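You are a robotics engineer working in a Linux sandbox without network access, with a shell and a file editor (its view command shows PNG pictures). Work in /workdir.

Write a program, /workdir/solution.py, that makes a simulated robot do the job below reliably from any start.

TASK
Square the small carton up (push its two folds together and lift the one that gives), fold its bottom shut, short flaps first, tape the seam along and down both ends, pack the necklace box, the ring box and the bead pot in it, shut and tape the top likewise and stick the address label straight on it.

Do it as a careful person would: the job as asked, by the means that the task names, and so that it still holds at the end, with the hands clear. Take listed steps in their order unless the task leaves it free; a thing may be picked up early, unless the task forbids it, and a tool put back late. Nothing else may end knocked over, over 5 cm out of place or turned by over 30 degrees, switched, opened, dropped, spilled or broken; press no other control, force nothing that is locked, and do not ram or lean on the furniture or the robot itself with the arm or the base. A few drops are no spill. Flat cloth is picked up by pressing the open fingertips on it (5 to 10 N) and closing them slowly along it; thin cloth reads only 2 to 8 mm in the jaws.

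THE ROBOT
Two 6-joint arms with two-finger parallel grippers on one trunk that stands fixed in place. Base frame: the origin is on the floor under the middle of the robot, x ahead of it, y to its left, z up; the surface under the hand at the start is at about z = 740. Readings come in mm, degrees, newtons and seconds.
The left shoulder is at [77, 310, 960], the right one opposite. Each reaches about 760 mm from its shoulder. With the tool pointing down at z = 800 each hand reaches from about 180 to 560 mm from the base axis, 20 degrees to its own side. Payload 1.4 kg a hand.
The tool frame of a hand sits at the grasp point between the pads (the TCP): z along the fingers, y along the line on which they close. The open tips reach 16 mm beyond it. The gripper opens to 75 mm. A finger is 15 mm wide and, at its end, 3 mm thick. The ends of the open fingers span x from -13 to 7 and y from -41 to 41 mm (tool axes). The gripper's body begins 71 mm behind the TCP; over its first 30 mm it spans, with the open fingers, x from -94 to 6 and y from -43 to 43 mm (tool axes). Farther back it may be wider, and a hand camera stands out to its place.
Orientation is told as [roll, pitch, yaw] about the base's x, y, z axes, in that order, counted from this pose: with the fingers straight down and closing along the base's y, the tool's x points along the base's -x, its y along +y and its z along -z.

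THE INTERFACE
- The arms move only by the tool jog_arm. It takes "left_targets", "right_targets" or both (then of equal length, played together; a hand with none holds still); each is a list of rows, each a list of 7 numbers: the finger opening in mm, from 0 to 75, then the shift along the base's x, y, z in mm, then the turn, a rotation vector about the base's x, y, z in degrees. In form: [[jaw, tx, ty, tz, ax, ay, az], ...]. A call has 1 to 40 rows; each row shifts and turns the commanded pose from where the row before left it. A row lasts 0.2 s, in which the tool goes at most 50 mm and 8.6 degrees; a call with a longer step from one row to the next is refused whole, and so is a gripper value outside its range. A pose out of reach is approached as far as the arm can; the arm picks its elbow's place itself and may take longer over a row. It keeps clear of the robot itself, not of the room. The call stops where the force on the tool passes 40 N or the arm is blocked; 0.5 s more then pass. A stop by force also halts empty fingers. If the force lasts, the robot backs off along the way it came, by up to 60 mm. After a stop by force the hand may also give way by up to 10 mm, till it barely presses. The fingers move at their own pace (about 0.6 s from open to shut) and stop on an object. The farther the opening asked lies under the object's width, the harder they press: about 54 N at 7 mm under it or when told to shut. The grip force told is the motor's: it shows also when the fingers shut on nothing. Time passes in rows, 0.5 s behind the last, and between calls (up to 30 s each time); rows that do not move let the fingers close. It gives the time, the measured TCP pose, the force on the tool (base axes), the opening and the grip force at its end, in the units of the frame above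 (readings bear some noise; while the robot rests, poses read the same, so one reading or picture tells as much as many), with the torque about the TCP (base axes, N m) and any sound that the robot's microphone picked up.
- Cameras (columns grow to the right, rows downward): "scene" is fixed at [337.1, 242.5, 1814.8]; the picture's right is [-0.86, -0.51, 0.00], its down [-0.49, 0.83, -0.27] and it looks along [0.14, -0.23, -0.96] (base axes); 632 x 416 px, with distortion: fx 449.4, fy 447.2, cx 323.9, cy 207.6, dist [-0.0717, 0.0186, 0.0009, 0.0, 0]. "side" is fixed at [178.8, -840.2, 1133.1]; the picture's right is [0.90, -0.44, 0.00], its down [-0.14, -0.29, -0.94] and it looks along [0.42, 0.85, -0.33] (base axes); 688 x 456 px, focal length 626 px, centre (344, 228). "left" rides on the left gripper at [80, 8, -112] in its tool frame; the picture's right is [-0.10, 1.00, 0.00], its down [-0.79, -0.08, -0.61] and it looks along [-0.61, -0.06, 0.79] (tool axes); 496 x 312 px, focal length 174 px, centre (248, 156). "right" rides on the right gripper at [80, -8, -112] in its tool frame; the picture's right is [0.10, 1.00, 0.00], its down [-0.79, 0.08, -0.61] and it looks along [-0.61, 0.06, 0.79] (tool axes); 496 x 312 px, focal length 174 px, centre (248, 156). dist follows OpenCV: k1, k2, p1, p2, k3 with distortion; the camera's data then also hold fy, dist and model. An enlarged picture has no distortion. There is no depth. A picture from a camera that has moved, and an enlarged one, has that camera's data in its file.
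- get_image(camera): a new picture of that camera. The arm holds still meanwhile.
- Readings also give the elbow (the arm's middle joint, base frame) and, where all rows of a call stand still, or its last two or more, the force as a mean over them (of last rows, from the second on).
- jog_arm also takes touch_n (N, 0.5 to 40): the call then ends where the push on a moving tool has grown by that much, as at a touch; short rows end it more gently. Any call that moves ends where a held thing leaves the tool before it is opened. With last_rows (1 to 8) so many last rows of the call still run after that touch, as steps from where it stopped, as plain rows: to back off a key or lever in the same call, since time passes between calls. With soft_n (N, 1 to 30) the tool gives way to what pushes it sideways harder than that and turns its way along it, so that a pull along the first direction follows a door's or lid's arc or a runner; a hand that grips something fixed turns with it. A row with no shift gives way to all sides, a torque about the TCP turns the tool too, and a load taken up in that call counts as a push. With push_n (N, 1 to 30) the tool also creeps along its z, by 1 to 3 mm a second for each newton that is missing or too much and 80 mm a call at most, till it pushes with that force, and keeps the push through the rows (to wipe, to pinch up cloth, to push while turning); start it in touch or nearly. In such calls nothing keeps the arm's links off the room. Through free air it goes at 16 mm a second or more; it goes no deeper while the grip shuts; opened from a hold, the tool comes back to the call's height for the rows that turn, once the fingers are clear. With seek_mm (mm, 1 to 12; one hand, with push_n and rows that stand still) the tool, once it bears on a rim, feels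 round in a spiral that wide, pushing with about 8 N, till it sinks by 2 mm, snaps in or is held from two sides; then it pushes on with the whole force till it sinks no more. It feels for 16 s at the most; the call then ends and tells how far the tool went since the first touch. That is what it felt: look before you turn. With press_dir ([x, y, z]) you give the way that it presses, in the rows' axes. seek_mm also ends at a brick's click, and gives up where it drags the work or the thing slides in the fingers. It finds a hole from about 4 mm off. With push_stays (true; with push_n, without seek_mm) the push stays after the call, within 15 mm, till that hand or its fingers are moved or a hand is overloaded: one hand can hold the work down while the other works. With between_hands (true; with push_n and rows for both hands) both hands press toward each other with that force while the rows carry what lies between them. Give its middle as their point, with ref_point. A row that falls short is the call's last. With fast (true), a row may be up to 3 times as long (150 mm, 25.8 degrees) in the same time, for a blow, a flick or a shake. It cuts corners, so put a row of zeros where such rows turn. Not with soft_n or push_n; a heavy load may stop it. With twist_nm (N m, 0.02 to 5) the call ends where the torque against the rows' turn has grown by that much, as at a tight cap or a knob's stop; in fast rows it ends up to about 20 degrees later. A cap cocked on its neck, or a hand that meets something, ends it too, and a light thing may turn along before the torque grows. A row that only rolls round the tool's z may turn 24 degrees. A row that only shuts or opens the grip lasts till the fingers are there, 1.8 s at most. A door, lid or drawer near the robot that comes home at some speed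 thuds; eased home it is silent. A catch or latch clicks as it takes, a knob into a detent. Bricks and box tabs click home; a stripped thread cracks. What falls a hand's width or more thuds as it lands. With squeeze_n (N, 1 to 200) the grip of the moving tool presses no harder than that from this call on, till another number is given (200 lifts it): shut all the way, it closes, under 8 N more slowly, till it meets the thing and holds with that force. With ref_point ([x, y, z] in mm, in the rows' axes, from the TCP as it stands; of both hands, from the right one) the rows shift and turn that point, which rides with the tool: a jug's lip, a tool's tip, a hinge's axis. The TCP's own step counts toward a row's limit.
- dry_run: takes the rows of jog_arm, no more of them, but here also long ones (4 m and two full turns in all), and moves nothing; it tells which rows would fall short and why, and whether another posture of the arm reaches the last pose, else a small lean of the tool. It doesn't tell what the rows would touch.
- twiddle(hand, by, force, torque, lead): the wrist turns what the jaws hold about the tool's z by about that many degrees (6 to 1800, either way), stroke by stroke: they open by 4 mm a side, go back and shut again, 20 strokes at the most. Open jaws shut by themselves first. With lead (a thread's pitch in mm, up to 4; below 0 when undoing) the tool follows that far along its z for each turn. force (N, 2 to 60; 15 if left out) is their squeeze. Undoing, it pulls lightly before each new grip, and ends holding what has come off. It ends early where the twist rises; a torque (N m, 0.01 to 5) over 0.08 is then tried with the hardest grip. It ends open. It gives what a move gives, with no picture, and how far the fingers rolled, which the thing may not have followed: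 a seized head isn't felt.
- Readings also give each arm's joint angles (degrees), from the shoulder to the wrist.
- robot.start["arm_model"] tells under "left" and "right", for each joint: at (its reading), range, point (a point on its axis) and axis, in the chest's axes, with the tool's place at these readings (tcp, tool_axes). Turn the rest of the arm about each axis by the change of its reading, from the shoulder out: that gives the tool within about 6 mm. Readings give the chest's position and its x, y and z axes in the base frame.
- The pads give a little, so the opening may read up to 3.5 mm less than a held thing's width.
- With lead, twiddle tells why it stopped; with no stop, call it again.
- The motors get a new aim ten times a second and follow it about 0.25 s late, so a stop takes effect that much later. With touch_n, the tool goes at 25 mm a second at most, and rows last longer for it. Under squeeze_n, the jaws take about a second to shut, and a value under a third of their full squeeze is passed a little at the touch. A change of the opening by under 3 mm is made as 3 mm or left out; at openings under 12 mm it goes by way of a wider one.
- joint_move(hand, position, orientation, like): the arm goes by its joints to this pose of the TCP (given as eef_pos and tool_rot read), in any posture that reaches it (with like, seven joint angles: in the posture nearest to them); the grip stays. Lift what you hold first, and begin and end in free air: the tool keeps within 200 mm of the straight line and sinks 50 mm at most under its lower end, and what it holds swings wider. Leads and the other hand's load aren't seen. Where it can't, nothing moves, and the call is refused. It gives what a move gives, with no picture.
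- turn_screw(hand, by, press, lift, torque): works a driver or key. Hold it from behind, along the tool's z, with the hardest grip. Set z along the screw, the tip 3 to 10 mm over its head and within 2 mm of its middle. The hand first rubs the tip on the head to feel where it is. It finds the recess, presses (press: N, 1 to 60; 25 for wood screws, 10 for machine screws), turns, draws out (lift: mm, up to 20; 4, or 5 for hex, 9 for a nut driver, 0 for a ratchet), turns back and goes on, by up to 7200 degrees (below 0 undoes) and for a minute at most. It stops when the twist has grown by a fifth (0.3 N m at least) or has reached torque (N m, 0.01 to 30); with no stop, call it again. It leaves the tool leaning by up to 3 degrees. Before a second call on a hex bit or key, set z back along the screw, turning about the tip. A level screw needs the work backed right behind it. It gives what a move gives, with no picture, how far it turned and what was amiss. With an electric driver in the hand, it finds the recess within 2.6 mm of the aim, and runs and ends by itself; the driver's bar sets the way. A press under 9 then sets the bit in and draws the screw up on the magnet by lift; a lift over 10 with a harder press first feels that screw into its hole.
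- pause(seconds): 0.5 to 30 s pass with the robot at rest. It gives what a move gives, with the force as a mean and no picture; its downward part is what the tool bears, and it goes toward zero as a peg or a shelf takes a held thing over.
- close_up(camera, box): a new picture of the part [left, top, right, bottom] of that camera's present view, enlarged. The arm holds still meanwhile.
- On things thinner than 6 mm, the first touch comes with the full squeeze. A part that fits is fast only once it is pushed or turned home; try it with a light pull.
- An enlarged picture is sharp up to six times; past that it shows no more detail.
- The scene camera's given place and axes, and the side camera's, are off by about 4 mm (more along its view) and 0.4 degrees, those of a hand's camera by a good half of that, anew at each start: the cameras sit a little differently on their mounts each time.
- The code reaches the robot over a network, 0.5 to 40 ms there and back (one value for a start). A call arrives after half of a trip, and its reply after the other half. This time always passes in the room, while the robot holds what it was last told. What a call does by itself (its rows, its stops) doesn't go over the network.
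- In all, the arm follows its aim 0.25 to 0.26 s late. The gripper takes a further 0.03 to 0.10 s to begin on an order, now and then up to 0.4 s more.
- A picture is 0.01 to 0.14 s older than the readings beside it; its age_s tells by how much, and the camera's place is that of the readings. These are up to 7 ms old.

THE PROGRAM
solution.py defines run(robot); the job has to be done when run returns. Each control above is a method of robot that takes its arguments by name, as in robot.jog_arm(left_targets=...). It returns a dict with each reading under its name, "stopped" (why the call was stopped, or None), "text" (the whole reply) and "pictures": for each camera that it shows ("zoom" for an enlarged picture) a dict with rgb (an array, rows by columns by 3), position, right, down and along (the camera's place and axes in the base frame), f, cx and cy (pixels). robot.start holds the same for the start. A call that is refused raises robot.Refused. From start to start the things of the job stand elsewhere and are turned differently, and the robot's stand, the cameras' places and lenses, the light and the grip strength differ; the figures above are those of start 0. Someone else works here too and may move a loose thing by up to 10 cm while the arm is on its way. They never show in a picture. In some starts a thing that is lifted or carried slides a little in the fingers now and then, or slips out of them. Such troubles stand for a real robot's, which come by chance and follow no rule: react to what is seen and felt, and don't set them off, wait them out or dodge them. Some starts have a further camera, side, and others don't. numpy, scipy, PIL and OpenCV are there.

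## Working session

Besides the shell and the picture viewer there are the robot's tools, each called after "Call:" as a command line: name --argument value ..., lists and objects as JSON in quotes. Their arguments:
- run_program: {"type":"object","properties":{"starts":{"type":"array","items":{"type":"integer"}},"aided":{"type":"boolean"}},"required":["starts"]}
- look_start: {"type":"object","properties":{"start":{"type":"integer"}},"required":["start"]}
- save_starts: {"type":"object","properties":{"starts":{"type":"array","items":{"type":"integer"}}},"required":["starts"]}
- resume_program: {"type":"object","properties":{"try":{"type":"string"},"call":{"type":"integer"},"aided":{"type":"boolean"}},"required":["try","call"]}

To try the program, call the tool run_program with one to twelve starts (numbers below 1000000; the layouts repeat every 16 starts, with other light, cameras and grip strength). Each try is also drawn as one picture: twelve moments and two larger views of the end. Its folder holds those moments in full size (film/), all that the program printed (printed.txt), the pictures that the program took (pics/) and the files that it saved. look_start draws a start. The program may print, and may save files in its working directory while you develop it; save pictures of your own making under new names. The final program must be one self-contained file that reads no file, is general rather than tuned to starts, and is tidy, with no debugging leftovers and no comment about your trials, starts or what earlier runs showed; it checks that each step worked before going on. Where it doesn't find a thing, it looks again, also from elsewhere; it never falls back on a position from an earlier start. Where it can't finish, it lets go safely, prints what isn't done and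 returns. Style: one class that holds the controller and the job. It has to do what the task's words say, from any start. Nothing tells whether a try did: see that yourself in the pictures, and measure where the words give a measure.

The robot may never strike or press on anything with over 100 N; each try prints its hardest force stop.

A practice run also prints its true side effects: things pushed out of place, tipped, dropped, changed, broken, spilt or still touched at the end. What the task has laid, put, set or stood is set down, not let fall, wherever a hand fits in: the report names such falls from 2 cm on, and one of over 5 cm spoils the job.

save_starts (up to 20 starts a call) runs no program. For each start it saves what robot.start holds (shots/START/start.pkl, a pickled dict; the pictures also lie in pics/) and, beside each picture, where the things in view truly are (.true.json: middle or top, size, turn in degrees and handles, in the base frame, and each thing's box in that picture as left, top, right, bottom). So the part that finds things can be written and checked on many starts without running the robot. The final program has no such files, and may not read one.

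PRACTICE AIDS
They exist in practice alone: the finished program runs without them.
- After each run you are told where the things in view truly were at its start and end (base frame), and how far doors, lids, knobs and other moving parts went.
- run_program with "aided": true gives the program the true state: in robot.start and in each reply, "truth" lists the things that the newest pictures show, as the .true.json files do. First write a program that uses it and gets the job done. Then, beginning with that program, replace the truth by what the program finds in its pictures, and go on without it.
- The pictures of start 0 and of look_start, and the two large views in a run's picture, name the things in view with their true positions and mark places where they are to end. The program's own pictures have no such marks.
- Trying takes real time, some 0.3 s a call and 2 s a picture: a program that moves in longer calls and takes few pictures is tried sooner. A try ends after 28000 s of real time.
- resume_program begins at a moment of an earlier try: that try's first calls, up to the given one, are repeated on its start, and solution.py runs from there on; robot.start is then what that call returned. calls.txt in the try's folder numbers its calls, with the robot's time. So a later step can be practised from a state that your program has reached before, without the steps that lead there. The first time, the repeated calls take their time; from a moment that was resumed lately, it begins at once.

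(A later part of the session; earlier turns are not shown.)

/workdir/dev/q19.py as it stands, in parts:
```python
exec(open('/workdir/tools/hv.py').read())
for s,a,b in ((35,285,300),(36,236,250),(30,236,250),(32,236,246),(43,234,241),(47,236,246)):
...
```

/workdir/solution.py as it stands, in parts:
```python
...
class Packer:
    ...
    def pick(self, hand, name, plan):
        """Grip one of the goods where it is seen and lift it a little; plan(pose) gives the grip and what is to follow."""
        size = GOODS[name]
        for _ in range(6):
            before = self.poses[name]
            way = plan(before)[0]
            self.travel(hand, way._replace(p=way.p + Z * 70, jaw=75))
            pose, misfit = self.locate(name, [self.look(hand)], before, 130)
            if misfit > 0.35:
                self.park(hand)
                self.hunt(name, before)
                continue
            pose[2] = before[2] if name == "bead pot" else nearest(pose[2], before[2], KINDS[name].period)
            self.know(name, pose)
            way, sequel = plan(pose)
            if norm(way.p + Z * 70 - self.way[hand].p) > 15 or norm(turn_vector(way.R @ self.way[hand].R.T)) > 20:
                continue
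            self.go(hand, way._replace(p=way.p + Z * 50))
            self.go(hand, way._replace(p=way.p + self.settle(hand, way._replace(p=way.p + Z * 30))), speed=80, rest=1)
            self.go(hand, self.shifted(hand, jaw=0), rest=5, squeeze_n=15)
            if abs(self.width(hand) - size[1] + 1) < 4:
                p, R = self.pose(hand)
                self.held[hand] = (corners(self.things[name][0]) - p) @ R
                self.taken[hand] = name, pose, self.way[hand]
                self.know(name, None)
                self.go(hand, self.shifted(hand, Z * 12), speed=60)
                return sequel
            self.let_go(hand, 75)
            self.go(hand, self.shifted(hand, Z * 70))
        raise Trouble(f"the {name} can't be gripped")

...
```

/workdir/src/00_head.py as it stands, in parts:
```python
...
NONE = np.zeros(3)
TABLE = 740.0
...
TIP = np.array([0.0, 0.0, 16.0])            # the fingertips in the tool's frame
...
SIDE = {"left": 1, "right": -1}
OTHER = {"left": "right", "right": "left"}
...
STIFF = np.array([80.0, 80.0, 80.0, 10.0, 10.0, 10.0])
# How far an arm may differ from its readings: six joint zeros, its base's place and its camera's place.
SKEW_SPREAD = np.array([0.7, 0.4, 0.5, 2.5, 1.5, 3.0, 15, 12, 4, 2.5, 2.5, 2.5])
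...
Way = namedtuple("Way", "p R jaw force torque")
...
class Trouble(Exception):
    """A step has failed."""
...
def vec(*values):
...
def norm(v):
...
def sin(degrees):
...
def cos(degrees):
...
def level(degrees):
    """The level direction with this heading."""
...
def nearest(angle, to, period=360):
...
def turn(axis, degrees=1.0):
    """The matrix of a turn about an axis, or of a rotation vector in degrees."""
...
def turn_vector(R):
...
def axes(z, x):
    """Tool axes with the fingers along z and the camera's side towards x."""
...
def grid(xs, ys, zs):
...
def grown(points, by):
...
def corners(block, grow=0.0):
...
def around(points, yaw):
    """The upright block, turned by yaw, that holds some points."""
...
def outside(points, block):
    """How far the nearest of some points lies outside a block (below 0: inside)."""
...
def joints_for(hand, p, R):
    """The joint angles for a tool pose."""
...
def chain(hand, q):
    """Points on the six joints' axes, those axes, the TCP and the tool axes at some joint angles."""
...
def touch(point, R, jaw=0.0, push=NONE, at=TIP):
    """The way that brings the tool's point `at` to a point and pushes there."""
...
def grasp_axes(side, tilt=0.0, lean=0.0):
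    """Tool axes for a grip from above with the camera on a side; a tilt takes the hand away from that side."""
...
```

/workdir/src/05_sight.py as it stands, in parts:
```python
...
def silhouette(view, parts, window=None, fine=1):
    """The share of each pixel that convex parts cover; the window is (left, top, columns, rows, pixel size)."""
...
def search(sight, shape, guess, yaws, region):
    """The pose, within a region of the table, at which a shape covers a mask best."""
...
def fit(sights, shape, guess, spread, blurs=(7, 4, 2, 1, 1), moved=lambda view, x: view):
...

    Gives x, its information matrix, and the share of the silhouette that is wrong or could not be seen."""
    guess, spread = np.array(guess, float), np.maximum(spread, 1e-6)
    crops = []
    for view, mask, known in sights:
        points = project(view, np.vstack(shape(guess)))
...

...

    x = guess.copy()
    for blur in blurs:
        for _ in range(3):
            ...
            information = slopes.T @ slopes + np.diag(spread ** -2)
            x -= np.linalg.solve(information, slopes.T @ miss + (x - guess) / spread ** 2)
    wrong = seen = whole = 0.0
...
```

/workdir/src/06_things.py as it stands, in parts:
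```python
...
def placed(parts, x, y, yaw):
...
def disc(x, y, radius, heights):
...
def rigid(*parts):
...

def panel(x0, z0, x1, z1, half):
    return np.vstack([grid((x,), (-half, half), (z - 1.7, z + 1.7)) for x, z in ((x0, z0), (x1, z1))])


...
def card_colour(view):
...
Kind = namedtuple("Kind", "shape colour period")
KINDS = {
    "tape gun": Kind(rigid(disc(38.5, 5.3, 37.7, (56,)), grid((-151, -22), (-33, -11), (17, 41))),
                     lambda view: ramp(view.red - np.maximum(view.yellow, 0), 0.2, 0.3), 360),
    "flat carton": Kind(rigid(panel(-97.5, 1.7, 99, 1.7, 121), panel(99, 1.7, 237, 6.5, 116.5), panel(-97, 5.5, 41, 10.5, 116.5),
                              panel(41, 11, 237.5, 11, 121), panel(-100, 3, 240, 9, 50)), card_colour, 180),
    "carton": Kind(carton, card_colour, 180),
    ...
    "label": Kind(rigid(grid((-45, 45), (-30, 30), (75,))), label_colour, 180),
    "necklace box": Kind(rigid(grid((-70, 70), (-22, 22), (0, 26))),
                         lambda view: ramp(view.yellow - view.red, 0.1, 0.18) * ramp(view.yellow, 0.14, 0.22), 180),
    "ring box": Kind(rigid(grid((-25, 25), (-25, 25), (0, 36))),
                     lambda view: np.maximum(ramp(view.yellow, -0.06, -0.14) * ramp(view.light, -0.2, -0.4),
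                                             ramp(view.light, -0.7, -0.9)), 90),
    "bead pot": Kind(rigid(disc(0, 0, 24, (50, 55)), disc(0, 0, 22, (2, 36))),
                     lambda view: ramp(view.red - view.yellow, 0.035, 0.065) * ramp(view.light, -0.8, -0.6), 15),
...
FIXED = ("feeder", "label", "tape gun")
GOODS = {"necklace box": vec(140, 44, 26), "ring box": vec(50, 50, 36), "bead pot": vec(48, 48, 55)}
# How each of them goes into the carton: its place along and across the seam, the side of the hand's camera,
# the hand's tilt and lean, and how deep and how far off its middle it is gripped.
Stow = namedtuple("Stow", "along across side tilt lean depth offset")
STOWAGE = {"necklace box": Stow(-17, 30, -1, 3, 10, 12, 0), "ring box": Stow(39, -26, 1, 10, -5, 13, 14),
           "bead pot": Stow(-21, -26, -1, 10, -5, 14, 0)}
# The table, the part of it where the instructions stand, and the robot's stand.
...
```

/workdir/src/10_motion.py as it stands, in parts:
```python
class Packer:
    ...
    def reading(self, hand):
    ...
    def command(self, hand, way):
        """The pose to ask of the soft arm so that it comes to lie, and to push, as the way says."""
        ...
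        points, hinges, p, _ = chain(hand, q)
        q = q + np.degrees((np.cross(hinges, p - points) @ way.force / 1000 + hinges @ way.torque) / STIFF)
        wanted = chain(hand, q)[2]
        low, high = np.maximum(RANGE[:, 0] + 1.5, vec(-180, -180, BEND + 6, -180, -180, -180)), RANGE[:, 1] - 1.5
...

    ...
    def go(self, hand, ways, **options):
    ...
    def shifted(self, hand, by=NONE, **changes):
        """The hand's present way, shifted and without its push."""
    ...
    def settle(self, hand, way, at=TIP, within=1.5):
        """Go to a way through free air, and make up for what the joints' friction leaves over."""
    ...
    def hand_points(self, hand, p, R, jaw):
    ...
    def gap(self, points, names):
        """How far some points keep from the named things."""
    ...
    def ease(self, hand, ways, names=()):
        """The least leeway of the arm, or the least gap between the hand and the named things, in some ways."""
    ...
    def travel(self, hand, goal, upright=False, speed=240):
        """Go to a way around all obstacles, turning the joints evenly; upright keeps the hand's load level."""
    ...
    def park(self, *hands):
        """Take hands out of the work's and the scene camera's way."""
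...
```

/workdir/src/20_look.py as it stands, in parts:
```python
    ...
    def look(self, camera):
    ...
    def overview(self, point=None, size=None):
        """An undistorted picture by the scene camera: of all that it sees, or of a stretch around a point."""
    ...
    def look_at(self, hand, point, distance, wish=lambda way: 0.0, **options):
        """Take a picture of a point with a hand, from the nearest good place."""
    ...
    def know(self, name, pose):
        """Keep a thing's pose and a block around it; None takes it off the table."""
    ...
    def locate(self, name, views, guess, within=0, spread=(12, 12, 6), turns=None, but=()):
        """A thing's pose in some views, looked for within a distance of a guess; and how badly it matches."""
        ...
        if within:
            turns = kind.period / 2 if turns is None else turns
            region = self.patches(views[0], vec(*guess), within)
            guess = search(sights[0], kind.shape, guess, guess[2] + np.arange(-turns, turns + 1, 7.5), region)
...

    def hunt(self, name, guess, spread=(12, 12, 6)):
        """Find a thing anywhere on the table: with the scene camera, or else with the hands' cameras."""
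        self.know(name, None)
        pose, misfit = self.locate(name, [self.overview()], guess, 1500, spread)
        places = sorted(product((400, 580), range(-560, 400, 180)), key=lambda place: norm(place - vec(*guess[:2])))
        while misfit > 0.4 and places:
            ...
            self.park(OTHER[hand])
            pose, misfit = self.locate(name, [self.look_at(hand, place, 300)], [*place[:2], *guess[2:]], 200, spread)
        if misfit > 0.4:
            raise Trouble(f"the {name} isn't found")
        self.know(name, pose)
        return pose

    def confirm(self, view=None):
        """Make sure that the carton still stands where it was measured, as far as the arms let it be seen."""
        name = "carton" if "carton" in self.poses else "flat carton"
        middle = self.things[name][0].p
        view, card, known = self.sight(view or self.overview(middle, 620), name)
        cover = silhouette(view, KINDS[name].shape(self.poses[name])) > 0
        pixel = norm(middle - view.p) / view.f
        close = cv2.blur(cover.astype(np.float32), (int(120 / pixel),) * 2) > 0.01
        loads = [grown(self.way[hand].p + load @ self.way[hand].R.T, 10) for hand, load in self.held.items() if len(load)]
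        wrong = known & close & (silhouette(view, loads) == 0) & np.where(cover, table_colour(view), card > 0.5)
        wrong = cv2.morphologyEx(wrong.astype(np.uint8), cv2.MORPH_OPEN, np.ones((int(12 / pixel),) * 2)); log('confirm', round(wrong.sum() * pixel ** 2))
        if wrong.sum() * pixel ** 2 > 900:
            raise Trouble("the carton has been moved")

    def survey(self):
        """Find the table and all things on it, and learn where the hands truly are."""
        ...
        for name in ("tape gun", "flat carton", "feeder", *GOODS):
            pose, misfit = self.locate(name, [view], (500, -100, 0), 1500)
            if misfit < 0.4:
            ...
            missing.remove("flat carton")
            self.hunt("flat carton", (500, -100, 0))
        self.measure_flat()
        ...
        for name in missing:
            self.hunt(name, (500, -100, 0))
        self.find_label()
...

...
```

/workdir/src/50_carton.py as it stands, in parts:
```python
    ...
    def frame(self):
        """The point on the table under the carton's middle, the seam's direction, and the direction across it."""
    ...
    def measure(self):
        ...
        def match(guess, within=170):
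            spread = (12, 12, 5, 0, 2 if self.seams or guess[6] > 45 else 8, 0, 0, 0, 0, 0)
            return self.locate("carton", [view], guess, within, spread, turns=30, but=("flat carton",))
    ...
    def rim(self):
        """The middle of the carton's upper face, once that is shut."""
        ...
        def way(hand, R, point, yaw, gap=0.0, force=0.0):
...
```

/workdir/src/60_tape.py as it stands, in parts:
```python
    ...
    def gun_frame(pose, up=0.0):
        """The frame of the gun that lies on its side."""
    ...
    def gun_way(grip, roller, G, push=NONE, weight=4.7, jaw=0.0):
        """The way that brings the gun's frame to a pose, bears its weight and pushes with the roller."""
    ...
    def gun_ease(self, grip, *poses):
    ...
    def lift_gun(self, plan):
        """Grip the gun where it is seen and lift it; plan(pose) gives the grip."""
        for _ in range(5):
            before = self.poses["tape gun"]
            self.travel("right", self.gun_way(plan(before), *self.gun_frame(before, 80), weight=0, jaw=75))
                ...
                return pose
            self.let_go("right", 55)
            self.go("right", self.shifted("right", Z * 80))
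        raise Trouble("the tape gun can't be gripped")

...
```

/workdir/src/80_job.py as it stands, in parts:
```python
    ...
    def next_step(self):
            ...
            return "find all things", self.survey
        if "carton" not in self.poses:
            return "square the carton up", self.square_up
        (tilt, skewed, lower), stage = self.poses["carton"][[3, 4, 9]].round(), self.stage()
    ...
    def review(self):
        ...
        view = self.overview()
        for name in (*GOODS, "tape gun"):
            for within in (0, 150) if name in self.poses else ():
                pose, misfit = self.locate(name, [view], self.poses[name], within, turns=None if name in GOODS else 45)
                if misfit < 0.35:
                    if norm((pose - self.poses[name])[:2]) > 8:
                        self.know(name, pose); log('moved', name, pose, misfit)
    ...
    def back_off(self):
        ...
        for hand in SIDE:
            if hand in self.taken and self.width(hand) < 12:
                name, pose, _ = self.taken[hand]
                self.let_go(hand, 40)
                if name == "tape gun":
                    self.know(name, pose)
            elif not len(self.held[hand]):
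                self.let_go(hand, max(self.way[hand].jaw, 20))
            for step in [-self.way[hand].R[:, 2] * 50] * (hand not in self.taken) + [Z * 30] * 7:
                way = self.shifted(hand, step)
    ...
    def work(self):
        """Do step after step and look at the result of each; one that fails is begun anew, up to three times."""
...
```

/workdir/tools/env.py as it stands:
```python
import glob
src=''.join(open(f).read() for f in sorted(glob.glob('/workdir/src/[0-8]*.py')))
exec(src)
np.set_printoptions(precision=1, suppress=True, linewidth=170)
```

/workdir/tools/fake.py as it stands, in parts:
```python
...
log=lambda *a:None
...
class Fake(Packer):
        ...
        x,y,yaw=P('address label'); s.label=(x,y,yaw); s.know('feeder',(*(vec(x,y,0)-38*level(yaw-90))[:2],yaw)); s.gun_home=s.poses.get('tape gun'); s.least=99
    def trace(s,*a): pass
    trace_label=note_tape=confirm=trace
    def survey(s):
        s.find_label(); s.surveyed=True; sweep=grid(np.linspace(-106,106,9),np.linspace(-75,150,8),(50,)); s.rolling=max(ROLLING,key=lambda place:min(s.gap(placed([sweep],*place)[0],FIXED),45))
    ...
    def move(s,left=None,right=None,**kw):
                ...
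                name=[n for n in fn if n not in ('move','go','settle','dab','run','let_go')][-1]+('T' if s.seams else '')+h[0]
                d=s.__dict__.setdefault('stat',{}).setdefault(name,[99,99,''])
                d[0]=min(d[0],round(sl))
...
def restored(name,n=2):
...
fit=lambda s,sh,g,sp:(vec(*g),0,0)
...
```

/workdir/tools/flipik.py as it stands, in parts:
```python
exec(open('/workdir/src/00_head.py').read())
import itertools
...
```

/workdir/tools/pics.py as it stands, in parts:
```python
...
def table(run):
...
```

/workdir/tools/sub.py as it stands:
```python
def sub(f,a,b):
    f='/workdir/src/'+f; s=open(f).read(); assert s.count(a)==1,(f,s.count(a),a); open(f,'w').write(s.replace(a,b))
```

```bash
cd /workdir && grep -v '^#[0-9]*  [lr] tip' runs/104_start36/log.txt | cut -c1-160; grep '^#3[45][0-9]  [lr] tip' runs/104_start36/log.txt | cut -c1-150 | head -12;  tail -8 runs/105_start30/log.txt | cut -c1-250; python3 tools/mont.py /tmp/m.png 5 0.42 $(ls runs/104_start36/pics/*zoom.png | tail -20)
```

```text
STEP #320 793s pack the ring box
#323 [362.0, 136.0, 758.0] -180.0 0
#325 [362.0, 136.0, 758.0] -180.0 0
#327 [362.0, 136.0, 758.0] -180.0 0
#329 [362.0, 136.0, 758.0] -180.0 0
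#331 [362.0, 136.0, 758.0] -180.0 0
#333 [360.0, 138.0, 765.0] -180.0 0
#336 [386.0, 39.0, 771.0] 151.0 0
#338 [385.0, 40.0, 765.0] 151.0 0
#340 [384.0, 39.0, 765.0] 150.0 0
#342 [382.0, 39.0, 758.0] 150.0 0
#344 [382.0, 39.0, 758.0] 150.0 0
#346 [382.0, 39.0, 758.0] 150.0 0
#351 [432.0, 100.0, 758.0] 150.0 0
#353 [432.0, 100.0, 758.0] 150.0 0
#355 [432.0, 100.0, 758.0] 150.0 0
#357 [432.0, 100.0, 758.0] 150.0 0
#359 [432.0, 100.0, 758.0] 150.0 0
#361 [432.0, 100.0, 758.0] 150.0 0
#363 [432.0, 100.0, 758.0] 150.0 0
#365 [432.0, 100.0, 758.0] 150.0 0
TROUBLE #368 the right arm can't reach its goal ['pack:1320', 'pick:886', 'travel:573']
END cpu 3.78
#340  l tip=[379.2  40.4 761.4] err=[0.9 1.8 2.9] dr=0.4 F=[ 0.1  0.1 -0.4] want=[0. 0. 0.] w=49.2 q=[ 44.  47.  85.  50.  91. -74.]
#342  l tip=[377.8  39.3 753.8] err=[-0.5  0.7  3.4] dr=0.4 F=[ 0.6 -0.3 -2.7] want=[ 0.  0. -1.] w=49.2 q=[ 44.  47.  86.  49.  91. -74.]
#344  l tip=[379.1  38.3 753.9] err=[ 0.8 -0.4  3.4] dr=0.4 F=[ 0.4 -0.5  0.6] want=[0. 0. 0.] w=66.2 q=[ 44.  48.  85.  49.  91. -74.]
#346  l tip=[377.3  40.2 819. ] err=[-1.   1.5 -1.5] dr=0.5 F=[ 0.3 -0.5  0.7] want=[0. 0. 0.] w=66.2 q=[ 44.  41.  81.  60.  91. -74.]
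#348  l tip=[231.6 540.2 991.4] err=[1.6 0.2 1.4] dr=0.4 F=[-1.  -0.7 -0.8] want=[0. 0. 0.] w=74.9 q=[-52.  -3. 101.  64.  91.  -0.]
#349  r tip=[366.4  46.8 833. ] err=[-1.5 -0.1 -0. ] dr=0.2 F=[ 2.6  3.2 -0.6] want=[0. 0. 0.] w=74.9 q=[ 58.  44.  75.  57.  98. -88.]
#351  r tip=[365.3  45.8 811.9] err=[-2.9 -0.1 -1.1] dr=0.2 F=[0.3 0.2 0.8] want=[0. 0. 0.] w=70.1 q=[ 58.  46.  78.  53.  98. -88.]
#353  r tip=[365.2  46.6 795. ] err=[-2.9  0.7  2. ] dr=0.3 F=[-0.1  0.1 -0.9] want=[0. 0. 0.] w=70.1 q=[ 58.  47.  80.  50.  98. -88.]
#355  r tip=[366.9  45.  791.5] err=[-4.2 -0.2  0.6] dr=0.4 F=[-0.4  0.6  0.2] want=[0. 0. 0.] w=70.1 q=[ 57.  48.  80.  50.  98. -88.]
#357  r tip=[368.7  46.3 792.3] err=[-3.6  0.2 -0.1] dr=0.3 F=[2.1 2.7 0.6] want=[0. 0. 0.] w=70.1 q=[ 57.  48.  79.  50.  98. -88.]
#359  r tip=[369.9  48.8 765.2] err=[-2.4  2.7  2.7] dr=0.5 F=[-1.7 -2.3 -0.9] want=[0. 0. 0.] w=70.1 q=[ 57.  51.  80.  46.  98. -88.]
#464  r tip=[ 613.8 -206.4  995. ] err=[ 2.4 -1.1  8.1] dr=1.0 F=[-1.1  1.4  3.2] want=[0.  0.  4.7] w=21.7 q=[ -4.  31.  87.  -0.  36. -19.]
#465  l tip=[ 457.6 -102.1  932.2] err=[-1.8  3.2  0.7] dr=0.6 F=[ 1.7 -3.3  0.8] want=[0. 0. 0.] w=74.9 q=[42. 34. 76. 25. 82. 14.]
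confirm 0
   !#467 stopped in row 27 (left hand): the arm was blocked (hand on something outside); the commanded pose is now the measured one
#467  l tip=[ 460.2 -120.5  865.5] err=[-0.  0. -0.] dr=0.0 F=[ 0.9 -1.1 -3.1] want=[0. 0. 0.] w=39.9 q=[48. 39. 84.  9. 96. 10.]
#467 wall 89.2 bot 90 90 90 90 top 89 89 73 73 [ 460.2 -120.5  865.5] [ 605.1 -208.7  968. ] [(0, 3), (57, 4)]
TROUBLE #468 an arm was stopped (stopped in row 27 (left hand): the arm was blocked (hand on something outside); the commanded pose is now the measured one) ['tape:1504', 'tape_seam:1466', 'go:492', 'move:1776', 'move:489', 'play:515']
END cpu 1.88
```

View /tmp/m.png

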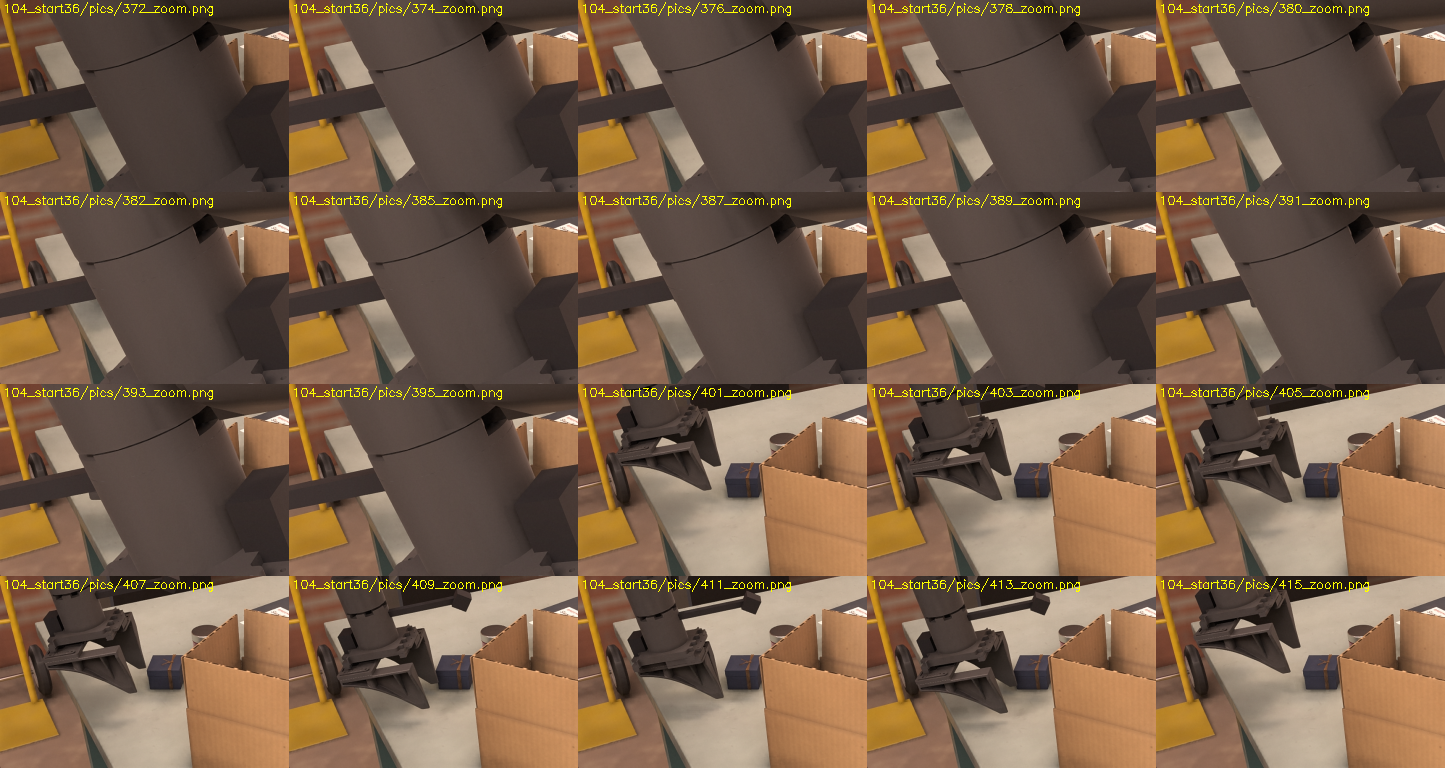

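```bash
cd /workdir && cat > dev/q21.py <<'E'
exec(open('/workdir/tools/fake.py').read())
np.set_printoptions(precision=0,suppress=True)
for ck in ('103_30_455','103_43_465','103_30_178'):
    try: c=restored(ck)
    except Exception as e: print(e); continue
    middle, seam, across = c.rim(), *c.frame()[1:]
    def hold(up, jaw, down=0.0, brace=0.0, off=0.0, lean=0.0):
        R = turn(seam, -lean) @ axes(seam * sin(41) - Z * cos(41), -seam)
        return touch(middle + seam * 10 + across * off + Z * up, R, jaw, seam * brace - Z * down)
    def beside(up, down=0.0, brace=0.0):
        R = turn(seam, -44) @ turn(across, -28) @ turn(Z, -21) @ axes(-Z, -seam)
        return touch(middle - seam * 28 + across * 52 + Z * up, R, 0, seam * brace - Z * down)
    for w in (hold(0,40,15),hold(0,40,15,2),beside(0,14)):
        a,b=c.command('left',w),c.command('left',w._replace(force=NONE,torque=NONE))
        print(ck,a[0]-b[0],norm(a[0]-b[0]).round(),norm(turn_vector(a[1]@b[1].T)).round(),joints_for('left',*a)-joints_for('left',*b))
E
python3 dev/q21.py; grep -rh "blocked" runs/*/log.txt runs/*/printed.txt | cut -c1-140 | sed 's/#[0-9]*//; s/row [0-9]*//' | sort | uniq -c | sort -rn | head
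```

```text
103_30_455 [-60.  63. -94.] 128.0 22.0 [ 0.  6.  4. 12. -1. -0.]
103_30_455 [-49.  54. -89.] 115.0 19.0 [-0.  6.  4. 10. -0. -0.]
103_30_455 [-28.  38. -75.] 88.0 15.0 [ 0.  5.  3.  6.  8. -2.]
103_43_465 [-57.  55. -85.] 116.0 20.0 [-0.  6.  4. 10. -1.  0.]
103_43_465 [-46.  46. -80.] 103.0 17.0 [-0.  6.  3.  8. -1.  0.]
103_43_465 [-25.  36. -71.] 83.0 14.0 [ 0.  5.  3.  4.  9. -2.]
[Errno 2] No such file or directory: '/workdir/ck/103_30_178.pkl'
     10    ! stopped in  (left hand): the arm was blocked (hand on something outside); the commanded pose is now the measured one
      9    ! stopped in  (right hand): the arm was blocked; the commanded pose is now the measured one
      4 <run_path>.Trouble: an arm was stopped (stopped in  (right hand): the arm was blocked; the commanded pose is now the measured one)
      3 FAILED Trouble('an arm was stopped (stopped in  (right hand): the arm was blocked; the commanded pose is now the measured one)')
      3    ! stopped in  (left hand): the arm was blocked; the commanded pose is now the measured one
      2 TROUBLE  an arm was stopped (stopped in  (left hand): the arm was blocked (hand on something outside); the commanded pose is now t
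      2 STOP stopped in  (right hand): the arm was blocked; the commanded pose is now the measured one
      1 trouble: an arm was stopped (stopped in  (left hand): the arm was blocked (hand on something outside); the commanded pose is now the m
      1 stopped in  (left hand): the arm was blocked; the commanded pose is now the measured one
      1  th110 r tip=[ 565.6 -271.1  942.3] dp=[0. 0. 0.] dr=0.0 F=[-0.8  0.5  0.5] w=0.0 stopped in  (right hand): the arm was blocked; the
```

```bash
cd /workdir && python3 - <<'E'
s=open('/workdir/tools/fake.py').read()
s=s.replace("setdefault(name,[99,99,''])","setdefault(name,[99,99,'',0]); d[3]=max(d[3],round(norm(s.command(h,w)[0]-s.command(h,w._replace(force=NONE,torque=NONE))[0])))")
open('/workdir/tools/fake.py','w').write(s)
E
cat > dev/q22.py <<'E'
exec(open('/workdir/dev/q13.py').read().split("if __name__")[0])
for n in map(int,sys.argv[1:]):
    c=Fake(n); c.work(); print(n,{k:v[3] for k,v in c.stat.items() if v[3]>60})
E
python3 dev/q22.py 2 14
```

```text
trouble: the flap isn't felt under the finger
trouble: the flap isn't felt under the finger
trouble: the flap isn't felt under the finger
trouble: the flap isn't felt under the finger
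Not done: fold the bottom's left flap, and all that follows it.
2 {'square_upl': 66, 'square_upr': 121, 'fold_shortl': 66}
trouble: the flap isn't felt under the finger
trouble: the flap isn't felt under the finger
trouble: the flap isn't felt under the finger
trouble: the flap isn't felt under the finger
Not done: fold the bottom's left flap, and all that follows it.
14 {'square_upl': 83, 'square_upr': 138, 'fold_shortl': 66}
```

```bash
cd /workdir && cat > /tmp/e1.py <<'E'
exec(open('/workdir/tools/sub.py').read())
sub('10_motion.py','''        q = q + np.degrees((np.cross(hinges, p - points) @ way.force / 1000 + hinges @ way.torque) / STIFF)
''','''        give = np.degrees((np.cross(hinges, p - points) @ way.force / 1000 + hinges @ way.torque) / STIFF)
        q = q + give * LAG / max(norm(chain(hand, q + give)[2] - p), LAG)
''')
sub('00_head.py','''# How far an arm may differ''','''LAG = 105.0         # how far a command may lie beyond the tool without the arm's being taken for blocked
# How far an arm may differ''')
E
python3 /tmp/e1.py; python3 - <<'E'
s=open('/workdir/tools/fake.py').read()
s=s.replace("    def trace(s,*a): pass\n","    def trace(s,*a): pass\n    def reading(s,h): return s.command(h,s.way[h]._replace(force=NONE,torque=NONE)) if h in s.way else super().reading(h)\n")
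open('/workdir/tools/fake.py','w').write(s)
s=open('/workdir/tools/hv.py').read()
E
python3 dev/q22.py 2 14
```

```text
The carton is packed, taped and labelled.
2 {'square_upl': 66, 'square_upr': 106, 'fold_shortl': 66, 'fold_longl': 79, 'tape_seaml': 106, 'fold_shortTl': 72, 'fold_longTl': 81, 'tape_seamTl': 106}
The carton is packed, taped and labelled.
14 {'square_upl': 83, 'square_upr': 108, 'fold_shortl': 66, 'fold_longl': 79, 'tape_seaml': 106, 'fold_shortTl': 72, 'fold_longTl': 81, 'tape_seamTl': 106}
```

```bash
cd /workdir && cat > /tmp/e1.py <<'E'
exec(open('/workdir/tools/sub.py').read())
# shapes that may lie on their side
sub('06_things.py','''def panel(x0''','''def tipping(axis, *parts):
    """The shape of a thing that may have fallen over about an axis; its pose ends with the angle of that."""
    def shape(pose):
        tipped = [part @ turn(axis, pose[3]).T for part in parts]
        block = around(np.vstack(tipped), 0)
        return placed([part - block.p + Z * block.half for part in tipped], *pose[:3])

    return shape


def size_of(name, pose):
    return np.ptp(np.vstack(KINDS[name].shape((0, 0, 0, *pose[3:]))), axis=0)


def period_of(name, pose):
    return 180 if name in GOODS and pose[3] else KINDS[name].period


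def panel(x0''')
sub('06_things.py','Kind(rigid(grid((-70, 70), (-22, 22), (0, 26))),','Kind(tipping(X, grid((-70, 70), (-22, 22), (0, 26))),')
sub('06_things.py','Kind(rigid(grid((-25, 25), (-25, 25), (0, 36))),','Kind(tipping(Y, grid((-25, 25), (-25, 25), (0, 36))),')
sub('06_things.py','Kind(rigid(disc(0, 0, 24, (50, 55)), disc(0, 0, 22, (2, 36))),','Kind(tipping(Y, disc(0, 0, 24, (50, 55)), disc(0, 0, 22, (0, 36))),')
sub('06_things.py','''GOODS = {"necklace box": vec(140, 44, 26), "ring box": vec(50, 50, 36), "bead pot": vec(48, 48, 55)}
# How each of them goes into the carton''','''# How each of the goods goes into the carton''')
sub('06_things.py','''STOWAGE = {"necklace box": Stow(-17, 30, -1, 3, 10, 12, 0), "ring box": Stow(39, -26, 1, 10, -5, 13, 14),
           "bead pot"''','''GOODS = {"necklace box": Stow(-17, 30, -1, 3, 10, 12, 0), "ring box": Stow(39, -26, 1, 10, -5, 13, 14),
         "bead pot"''')
sub('05_sight.py','''    guess, spread = np.array(guess, float), np.maximum(spread, 1e-6)
''','''    guess, spread = np.array(guess, float), np.maximum(np.pad(spread, (0, len(guess) - len(spread))), 1e-6)
''')
sub('05_sight.py','''    Gives x, its information''','''    Those numbers of x that have no spread are kept. Gives x, its information''')
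sub('05_sight.py','''matrix, and the share of the silhouette that is wrong or could not be seen."""''','''matrix, and the share of the silhouette that is wrong
    or could not be seen."""''')
sub('05_sight.py','''    x = guess.copy()
''','''    x, free = guess.copy(), spread > 1e-5
''')
sub('05_sight.py','''            x -= np.linalg.solve(information, slopes.T @ miss + (x - guess) / spread ** 2)''','''            x -= free * np.linalg.solve(information, slopes.T @ miss + (x - guess) / spread ** 2)''')
sub('50_carton.py','else 8, 0, 0, 0, 0, 0)','else 8)')
sub('20_look.py','''            turns = kind.period / 2 if turns is None else turns
''','''            turns = period_of(name, guess) / 2 if turns is None else turns
''')
sub('20_look.py','''    def hunt(self, name, guess, spread=(12, 12, 6)):
        """Find a thing anywhere on the table: with the scene camera, or else with the hands' cameras."""
        self.know(name, None)
        pose, misfit = self.locate(name, [self.overview()], guess, 1500, spread)
''','''    def spot(self, name, view, guess, within):
        """Locate a thing in a view; one of the goods may stand or lie."""
        guesses = [(*guess[:3], tilt) for tilt in (0, 90)] if name in GOODS else [guess]
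        found = [self.locate(name, [view], each, within, but=("flat carton",) * (name in GOODS)) for each in guesses]
        return min(found, key=lambda each: each[1] + 0.04 * (name in GOODS and each[0][3] > 0))

    def hunt(self, name, guess=(450, -100, 0)):
        """Find a thing anywhere on the table: with the scene camera, or else with the hands' cameras."""
        self.know(name, None)
        pose, misfit = self.spot(name, self.overview(), guess, 1500)
''')
sub('20_look.py','''self.locate(name, [self.look_at(hand, place, 300)], [*place[:2], *guess[2:]], 200, spread)''','''self.spot(name, self.look_at(hand, place, 300), [*place[:2], guess[2]], 200)''')
sub('20_look.py','''        self.know(name, pose)
        return pose

    def confirm(''','''        self.know(name, pose)
        return pose

    def is_there(self, hand, name, leeway):
        """Measure a thing under a hand with its camera; tells whether it is about where it was thought to be."""
        before = self.poses[name]
        pose, misfit = self.spot(name, self.look(hand), before, 130); log('seen', name, pose, misfit)
        if misfit > 0.35:
            self.go(hand, self.shifted(hand, Z * 50))
            self.park(hand)
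            self.hunt(name, before)
            return False
        period = period_of(name, pose)
        pose[2] = nearest(pose[2], before[2], period) if period > 45 else before[2]
        self.know(name, pose)
        return norm(pose - before) < leeway

    def confirm(''')
sub('20_look.py','leeway):\n        """Measure a thing under','within):\n        """Measure a thing under')
sub('20_look.py','norm(pose - before) < leeway','norm(pose - before) < within')
sub('20_look.py','''            pose, misfit = self.locate(name, [view], (500, -100, 0), 1500)''','''            pose, misfit = self.locate(name, [view], (500, -100, 0, *[0] * (name in GOODS)), 1500)''')
sub('20_look.py','self.hunt("flat carton", (500, -100, 0))','self.hunt("flat carton")')
sub('20_look.py','self.hunt(name, (500, -100, 0))','self.hunt(name)')
E
python3 /tmp/e1.py
cat > src/30_goods.py <<'E'
    # ---------------------------------------------------------------- handling the goods

    def grips(self, hand, name, pose, depth, tilts=range(-40, 41, 8), offsets=(0,)):
        """The ways to grip one of the goods, the best first, each with how much room it leaves."""
        _, width, height = size_of(name, pose)
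        depth = 28 if pose[3] else min(depth, height - 7)
        others = self.others(name, "flat carton" * bool(pose[3]))
        found = []
        for yaw, tilt, offset in product(pose[2] + np.arange(0, 360, period_of(name, pose)), tilts, offsets):
            point = vec(*pose[:2], TABLE + height - depth) - level(yaw) * offset * (not pose[3])
            way = touch(point, grasp_axes(level(yaw), tilt), width + 20)
            ways = [way._replace(p=way.p + Z * up) for up in (0, 30, 70)]
            free = min(self.ease(hand, ways, others), min(self.hand_points(hand, *way[:3])[:, 2]) - TABLE + 2)
            found.append((min(free, 6) + 0.2 * min(self.ease(hand, ways), 20) - 0.03 * abs(tilt) - 0.08 * abs(offset), free, way))
        return [grip[1:] for grip in sorted(found, key=lambda grip: -grip[0])]

    def pick(self, hand, name, plan):
        """Grip one of the goods where it is seen and lift it a little; plan(pose) gives the grip and what is to follow."""
        for _ in range(6):
            way = plan(self.poses[name])[0]
            self.travel(hand, way._replace(p=way.p + Z * 70, jaw=75))
            if not self.is_there(hand, name, 15):
                continue
            pose = self.poses[name]
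            way, sequel = plan(pose)
            if norm(way.p + Z * 70 - self.way[hand].p) > 15 or norm(turn_vector(way.R @ self.way[hand].R.T)) > 20:
                continue
            self.go(hand, way._replace(p=way.p + Z * 55))
            miss = self.settle(hand, way._replace(p=way.p + Z * 35))
            if not self.is_there(hand, name, 12):
                continue
            self.go(hand, way._replace(p=way.p + miss), speed=80, rest=1)
            self.go(hand, self.shifted(hand, jaw=0), rest=5, squeeze_n=15)
            if np.abs(self.width(hand) + 1 - size_of(name, pose)).min() < 4:
                self.take(hand, name, pose)
                self.go(hand, self.shifted(hand, Z * 12), speed=60)
                return sequel
            self.let_go(hand, 75)
            self.go(hand, self.shifted(hand, Z * 70))
        raise Trouble(f"the {name} can't be gripped")

    def take(self, hand, name, pose):
        """Note that a hand holds a thing that it has gripped on the table."""
        p, R = self.pose(hand)
        self.know(name, pose)
        self.held[hand] = (np.vstack([corners(block) for block in self.things[name]]) - p) @ R
        self.taken[hand] = name, pose, self.way[hand]
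        self.know(name, None)

    def shift(self, name, spots):
        """Carry one of the goods to the first spot, of those that spots(pose) gives, that suits."""
        others = self.others(name)

        def plan(hand, pose):
            grips, goals = self.grips(hand, name, pose, 22, offsets=(0, 30, -30)[:3 if name == "necklace box" else 1]), spots(pose)
            for need, (free, grip) in product((5, 1), grips[:6]):
                for goal in goals if free >= need else ():
                    T = turn(Z, goal[2] - pose[2])
                    way = Way(vec(*goal[:2], 0) + T @ (grip.p - vec(*pose[:2], 0)), T @ grip.R, grip.jaw - 4, NONE, NONE)
                    if self.ease(hand, [way, way._replace(p=way.p + Z * 70)], others) > need:
                        return grip, (goal, way._replace(jaw=0))
            raise Trouble(f"there is no way to move the {name}")

        hand = max(SIDE, key=lambda hand: min(self.grips(hand, name, self.poses[name], 19)[0][0], 6 if hand == "left" else 5))
        self.park(OTHER[hand])
        self.set_down(hand, name, *self.pick(hand, name, lambda pose: plan(hand, pose)))

    def set_down(self, hand, name, pose, way):
        self.travel(hand, way._replace(p=way.p + Z * 14), upright=True)
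        self.go(hand, way._replace(p=way.p + self.settle(hand, way._replace(p=way.p + Z * 8)), force=-Z), speed=30, rest=1)
        self.let_go(hand, min(self.width(hand) + 17, 75))
        self.know(name, pose)
        self.go(hand, self.shifted(hand, Z * 70))

    def let_go(self, hand, jaw):
        self.go(hand, self.shifted(hand, jaw=jaw), rest=3, squeeze_n=200)
        self.held[hand] = np.zeros((0, 3))
        self.taken.pop(hand, None)

    def vacant(self, name, pose, margin):
        """Whether a thing would stand well on the table and apart from all other things."""
        block = around(np.vstack(KINDS[name].shape(pose)), pose[2])
        points = block.p + grid(np.linspace(-1, 1, 7), (-1, 0, 1), (-1,)) * block.half @ block.R.T + Z * 4
        return min(map(self.inland, points)) > 12 and self.gap(points, self.others(name)) > margin

    def shared_spots(self, name, pose):
        """Free spots that both hands reach."""
        goals = [vec(*goal, pose[3]) for goal in grid(range(300, 481, 20), range(-20, 121, 20), pose[2] + np.arange(-90, 91, 30))]
        goals.sort(key=lambda goal: norm((goal[:3] - (380, 35, pose[2])) * vec(1, 1, 0.2)))
        return [goal for goal in goals if self.vacant(name, goal, 25)]

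    @staticmethod
    def in_zone(zone, name, pose):
        return outside(zone, around(np.vstack(KINDS[name].shape(pose)), pose[2])) < 25

    def in_the_way(self, zone):
        """Those of the goods that stand close to some points on the table."""
        return [name for name in GOODS if name in self.poses and self.in_zone(zone, name, self.poses[name])]

    def clear_away(self, zone):
        """Put the goods aside that are in the way; what the left hand doesn't reach, the right one brings nearer to it."""
        wide = grown(zone, 6)
        for _ in range(7):
            if not self.in_the_way(zone):
                return
            name = max(self.in_the_way(zone), key=lambda name: self.grips("left", name, self.poses[name], 19)[0][0])

            def spots(pose):
                goals = [vec(*goal, pose[3]) for goal in grid(range(300, 560, 20), range(100, 460, 20), pose[2] + vec(0, -45, 45))]
                goals.sort(key=lambda goal: norm((goal - pose)[:3] * vec(1, 1, 0.3)) + 0.5 * norm(goal[:2] - (330, 120)))
                goals = [goal for goal in goals if self.vacant(name, goal, 32) and not self.in_zone(wide, name, goal)]
                return goals + self.shared_spots(name, pose)

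            self.shift(name, spots)
        raise Trouble("the goods can't be put aside")

E
cat > src/55_pack.py <<'E'

    def pack(self, name):
        """Set one of the goods on the carton's floor with the right hand; the left one brings it within reach."""
        stow = GOODS[name]

        def grip(pose):
            return self.grips("right", name, pose, stow.depth, (stow.tilt,), (stow.offset,))[0]

        def plan(pose):
            room, way = grip(pose)
            if room < 1:
                raise Trouble(f"the {name} is out of reach")
            return way, way.p + way.R @ TIP - vec(*pose[:2], TABLE)

        if grip(self.poses[name])[0] < 4:
            self.shift(name, lambda pose: [goal for goal in self.shared_spots(name, pose)[:90] if grip(goal)[0] > 8])
        self.park("left")
        height = self.pick("right", name, plan)[2]
        middle, seam, across = self.frame()

        def way(up, aside, lean, jaw=0.0):
            point = middle + seam * (stow.along - stow.side * stow.offset) + across * aside + Z * (8 + height + up)
            return touch(point, grasp_axes(stow.side * seam, stow.tilt, stow.side * lean), jaw)

        path = ((192, 8, 16), (140, 8, 10), (90, 0.3 * stow.across, 2), (38, 0.4 * stow.across, 0),
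                *((up, stow.across, stow.lean) for up in (33, 8)))
        self.travel("right", way(*path[0]), upright=True)
        self.confirm()
        self.go("right", [way(*step) for step in path], speed=70, rest=1)
        self.go("right", way(0, *path[-1][1:])._replace(force=-Z), speed=30, rest=1)
        jaw = self.width("right") + 10
        self.let_go("right", jaw)
        self.go("right", [way(*step, jaw) for step in path[::-1]], speed=90)
        if not self.packed_in(name):
            raise Trouble(f"the {name} isn't seen in the carton")

    def packed_in(self, name):
        """Look into the carton for one of the goods, and note it if it is there."""
        x, y, yaw = self.poses["carton"][:3]
        kind, stow = KINDS[name], GOODS[name]
        view = self.look_at("right", vec(x, y, TABLE + 40), 300, heights=(82, 88))
        floor, mouth = placed([grid((-100, 100), (-70, 70), (z,)) for z in (8, 175)], x, y, yaw)

        def shape(pose, name=name):
            return [part + Z * 8 for part in KINDS[name].shape(pose)]

        others = [grown(part, 3) for other, pose in self.packed.items() for part in shape(pose, other)]
        known = view.free & (silhouette(view, [mouth]) > 0) & (silhouette(view, others) == 0)
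        sight = view, kind.colour(view) * (1 - card_colour(view)), known
        place = placed([vec(stow.along, stow.across, 0)], x, y, yaw)[0][:2]
        guesses = [search(sight, shape, (*place, yaw, tilt), yaw + np.arange(-45, 46 + tilt, 15), [floor]) for tilt in (0, 90)]
        pose, _, misfit = min((fit([sight], shape, guess, (12, 12, 6)) for guess in guesses), key=lambda found: found[2])
        log('inside', name, (pose[:3] - (x, y, yaw)) @ turn(Z, yaw), pose[3], misfit)
        if misfit < 0.5:
            self.packed[name] = pose
        return misfit < 0.5

    def recover(self, name):
        """Find a thing that has slipped out of the hand: in the open carton, or else on the table."""
        if not (name in GOODS and self.seams and self.poses["carton"][-1] and self.packed_in(name)):
            self.park("right")
            self.hunt(name)

E
cat > /tmp/e1.py <<'E'
exec(open('/workdir/tools/sub.py').read())
s=open('/workdir/src/60_tape.py').read()
a=s.index('        for _ in range(5):\n            before = self.poses["tape gun"]'); b=s.index('            self.let_go("right", 55)\n            self.go("right", self.shifted("right", Z * 80))\n        raise')
s=s[:a]+'''        for _ in range(6):
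            pose = self.poses["tape gun"]
            self.travel("right", self.gun_way(plan(pose), *self.gun_frame(pose, 80), weight=0, jaw=75))
            if not self.is_there("right", "tape gun", 15):
                continue
            pose = self.poses["tape gun"]
            if self.gun_ease(plan(pose), pose) < 0:
                break
            way = self.gun_way(plan(pose), *self.gun_frame(pose), weight=0, jaw=55)
            miss = self.settle("right", way._replace(p=way.p + Z * 45))
            if not self.is_there("right", "tape gun", 12):
                continue
            self.go("right", way._replace(p=way.p + miss), speed=80, rest=1)
            self.go("right", self.shifted("right", jaw=0), rest=4)
            if abs(self.width("right") - 22) < 4:
                (roller, G), (p, R) = self.gun_frame(pose), self.pose("right")
                self.grip = (p - roller) @ G, G.T @ R
                self.gun_home = pose if self.gun_home is None else self.gun_home
                self.take("right", "tape gun", pose)
                self.go("right", self.gun_way(self.grip, *self.gun_frame(pose, 30)), speed=60)
                return pose
'''+s[b:]
open('/workdir/src/60_tape.py','w').write(s)
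sub('80_job.py','''        if "carton" not in self.poses:
            return "square''','''        for name in (*GOODS, "tape gun"):
            if name not in self.poses and name not in self.packed:
                return f"find the {name}", partial(self.recover, name)
        if "carton" not in self.poses:
            return "square''')
sub('80_job.py','''            if hand in self.taken and self.width(hand) < 12:
                name, pose, _ = self.taken[hand]
                self.let_go(hand, 40)
                if name == "tape gun":
                    self.know(name, pose)
            elif not len(self.held[hand]):
                self.let_go(hand, max(self.way[hand].jaw, 20))
''','''            self.go(hand, self.shifted(hand), rest=8)
            if not len(self.held[hand]) or hand in self.taken and self.width(hand) < 12:
                self.let_go(hand, max(self.way[hand].jaw, 20))
''')
E
python3 /tmp/e1.py; grep -n "STOWAGE\|GOODS\[" src/*.py tools/fake.py; sed -n '/def back_off/,/def attempt/p' src/80_job.py
```

```text
src/55_pack.py:4:        stow = GOODS[name]
src/55_pack.py:40:        kind, stow = KINDS[name], GOODS[name]
tools/fake.py:60:        s.robot.thick=GOODS[name][1]-1; r=super().pick(hand,name,plan); s.robot.thick=0; return r
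    def back_off(self):
        """After a failure: draw the hands back from what they touch, and put down what they still carry."""
        for hand in SIDE:
            self.go(hand, self.shifted(hand), rest=8)
            if not len(self.held[hand]) or hand in self.taken and self.width(hand) < 12:
                self.let_go(hand, max(self.way[hand].jaw, 20))
            for step in [-self.way[hand].R[:, 2] * 50] * (hand not in self.taken) + [Z * 30] * 7:
                way = self.shifted(hand, step)
                if self.gap(self.hand_points(hand, *self.way[hand][:3]), self.things) < 15 and self.ease(hand, [way]) > 2:
                    self.go(hand, way, speed=80)
        for hand, (name, pose, way) in list(self.taken.items()):
            if name == "tape gun":
                self.lay_gun(pose)
            else:
                self.set_down(hand, name, pose, way)

    def attempt(self, action):
```

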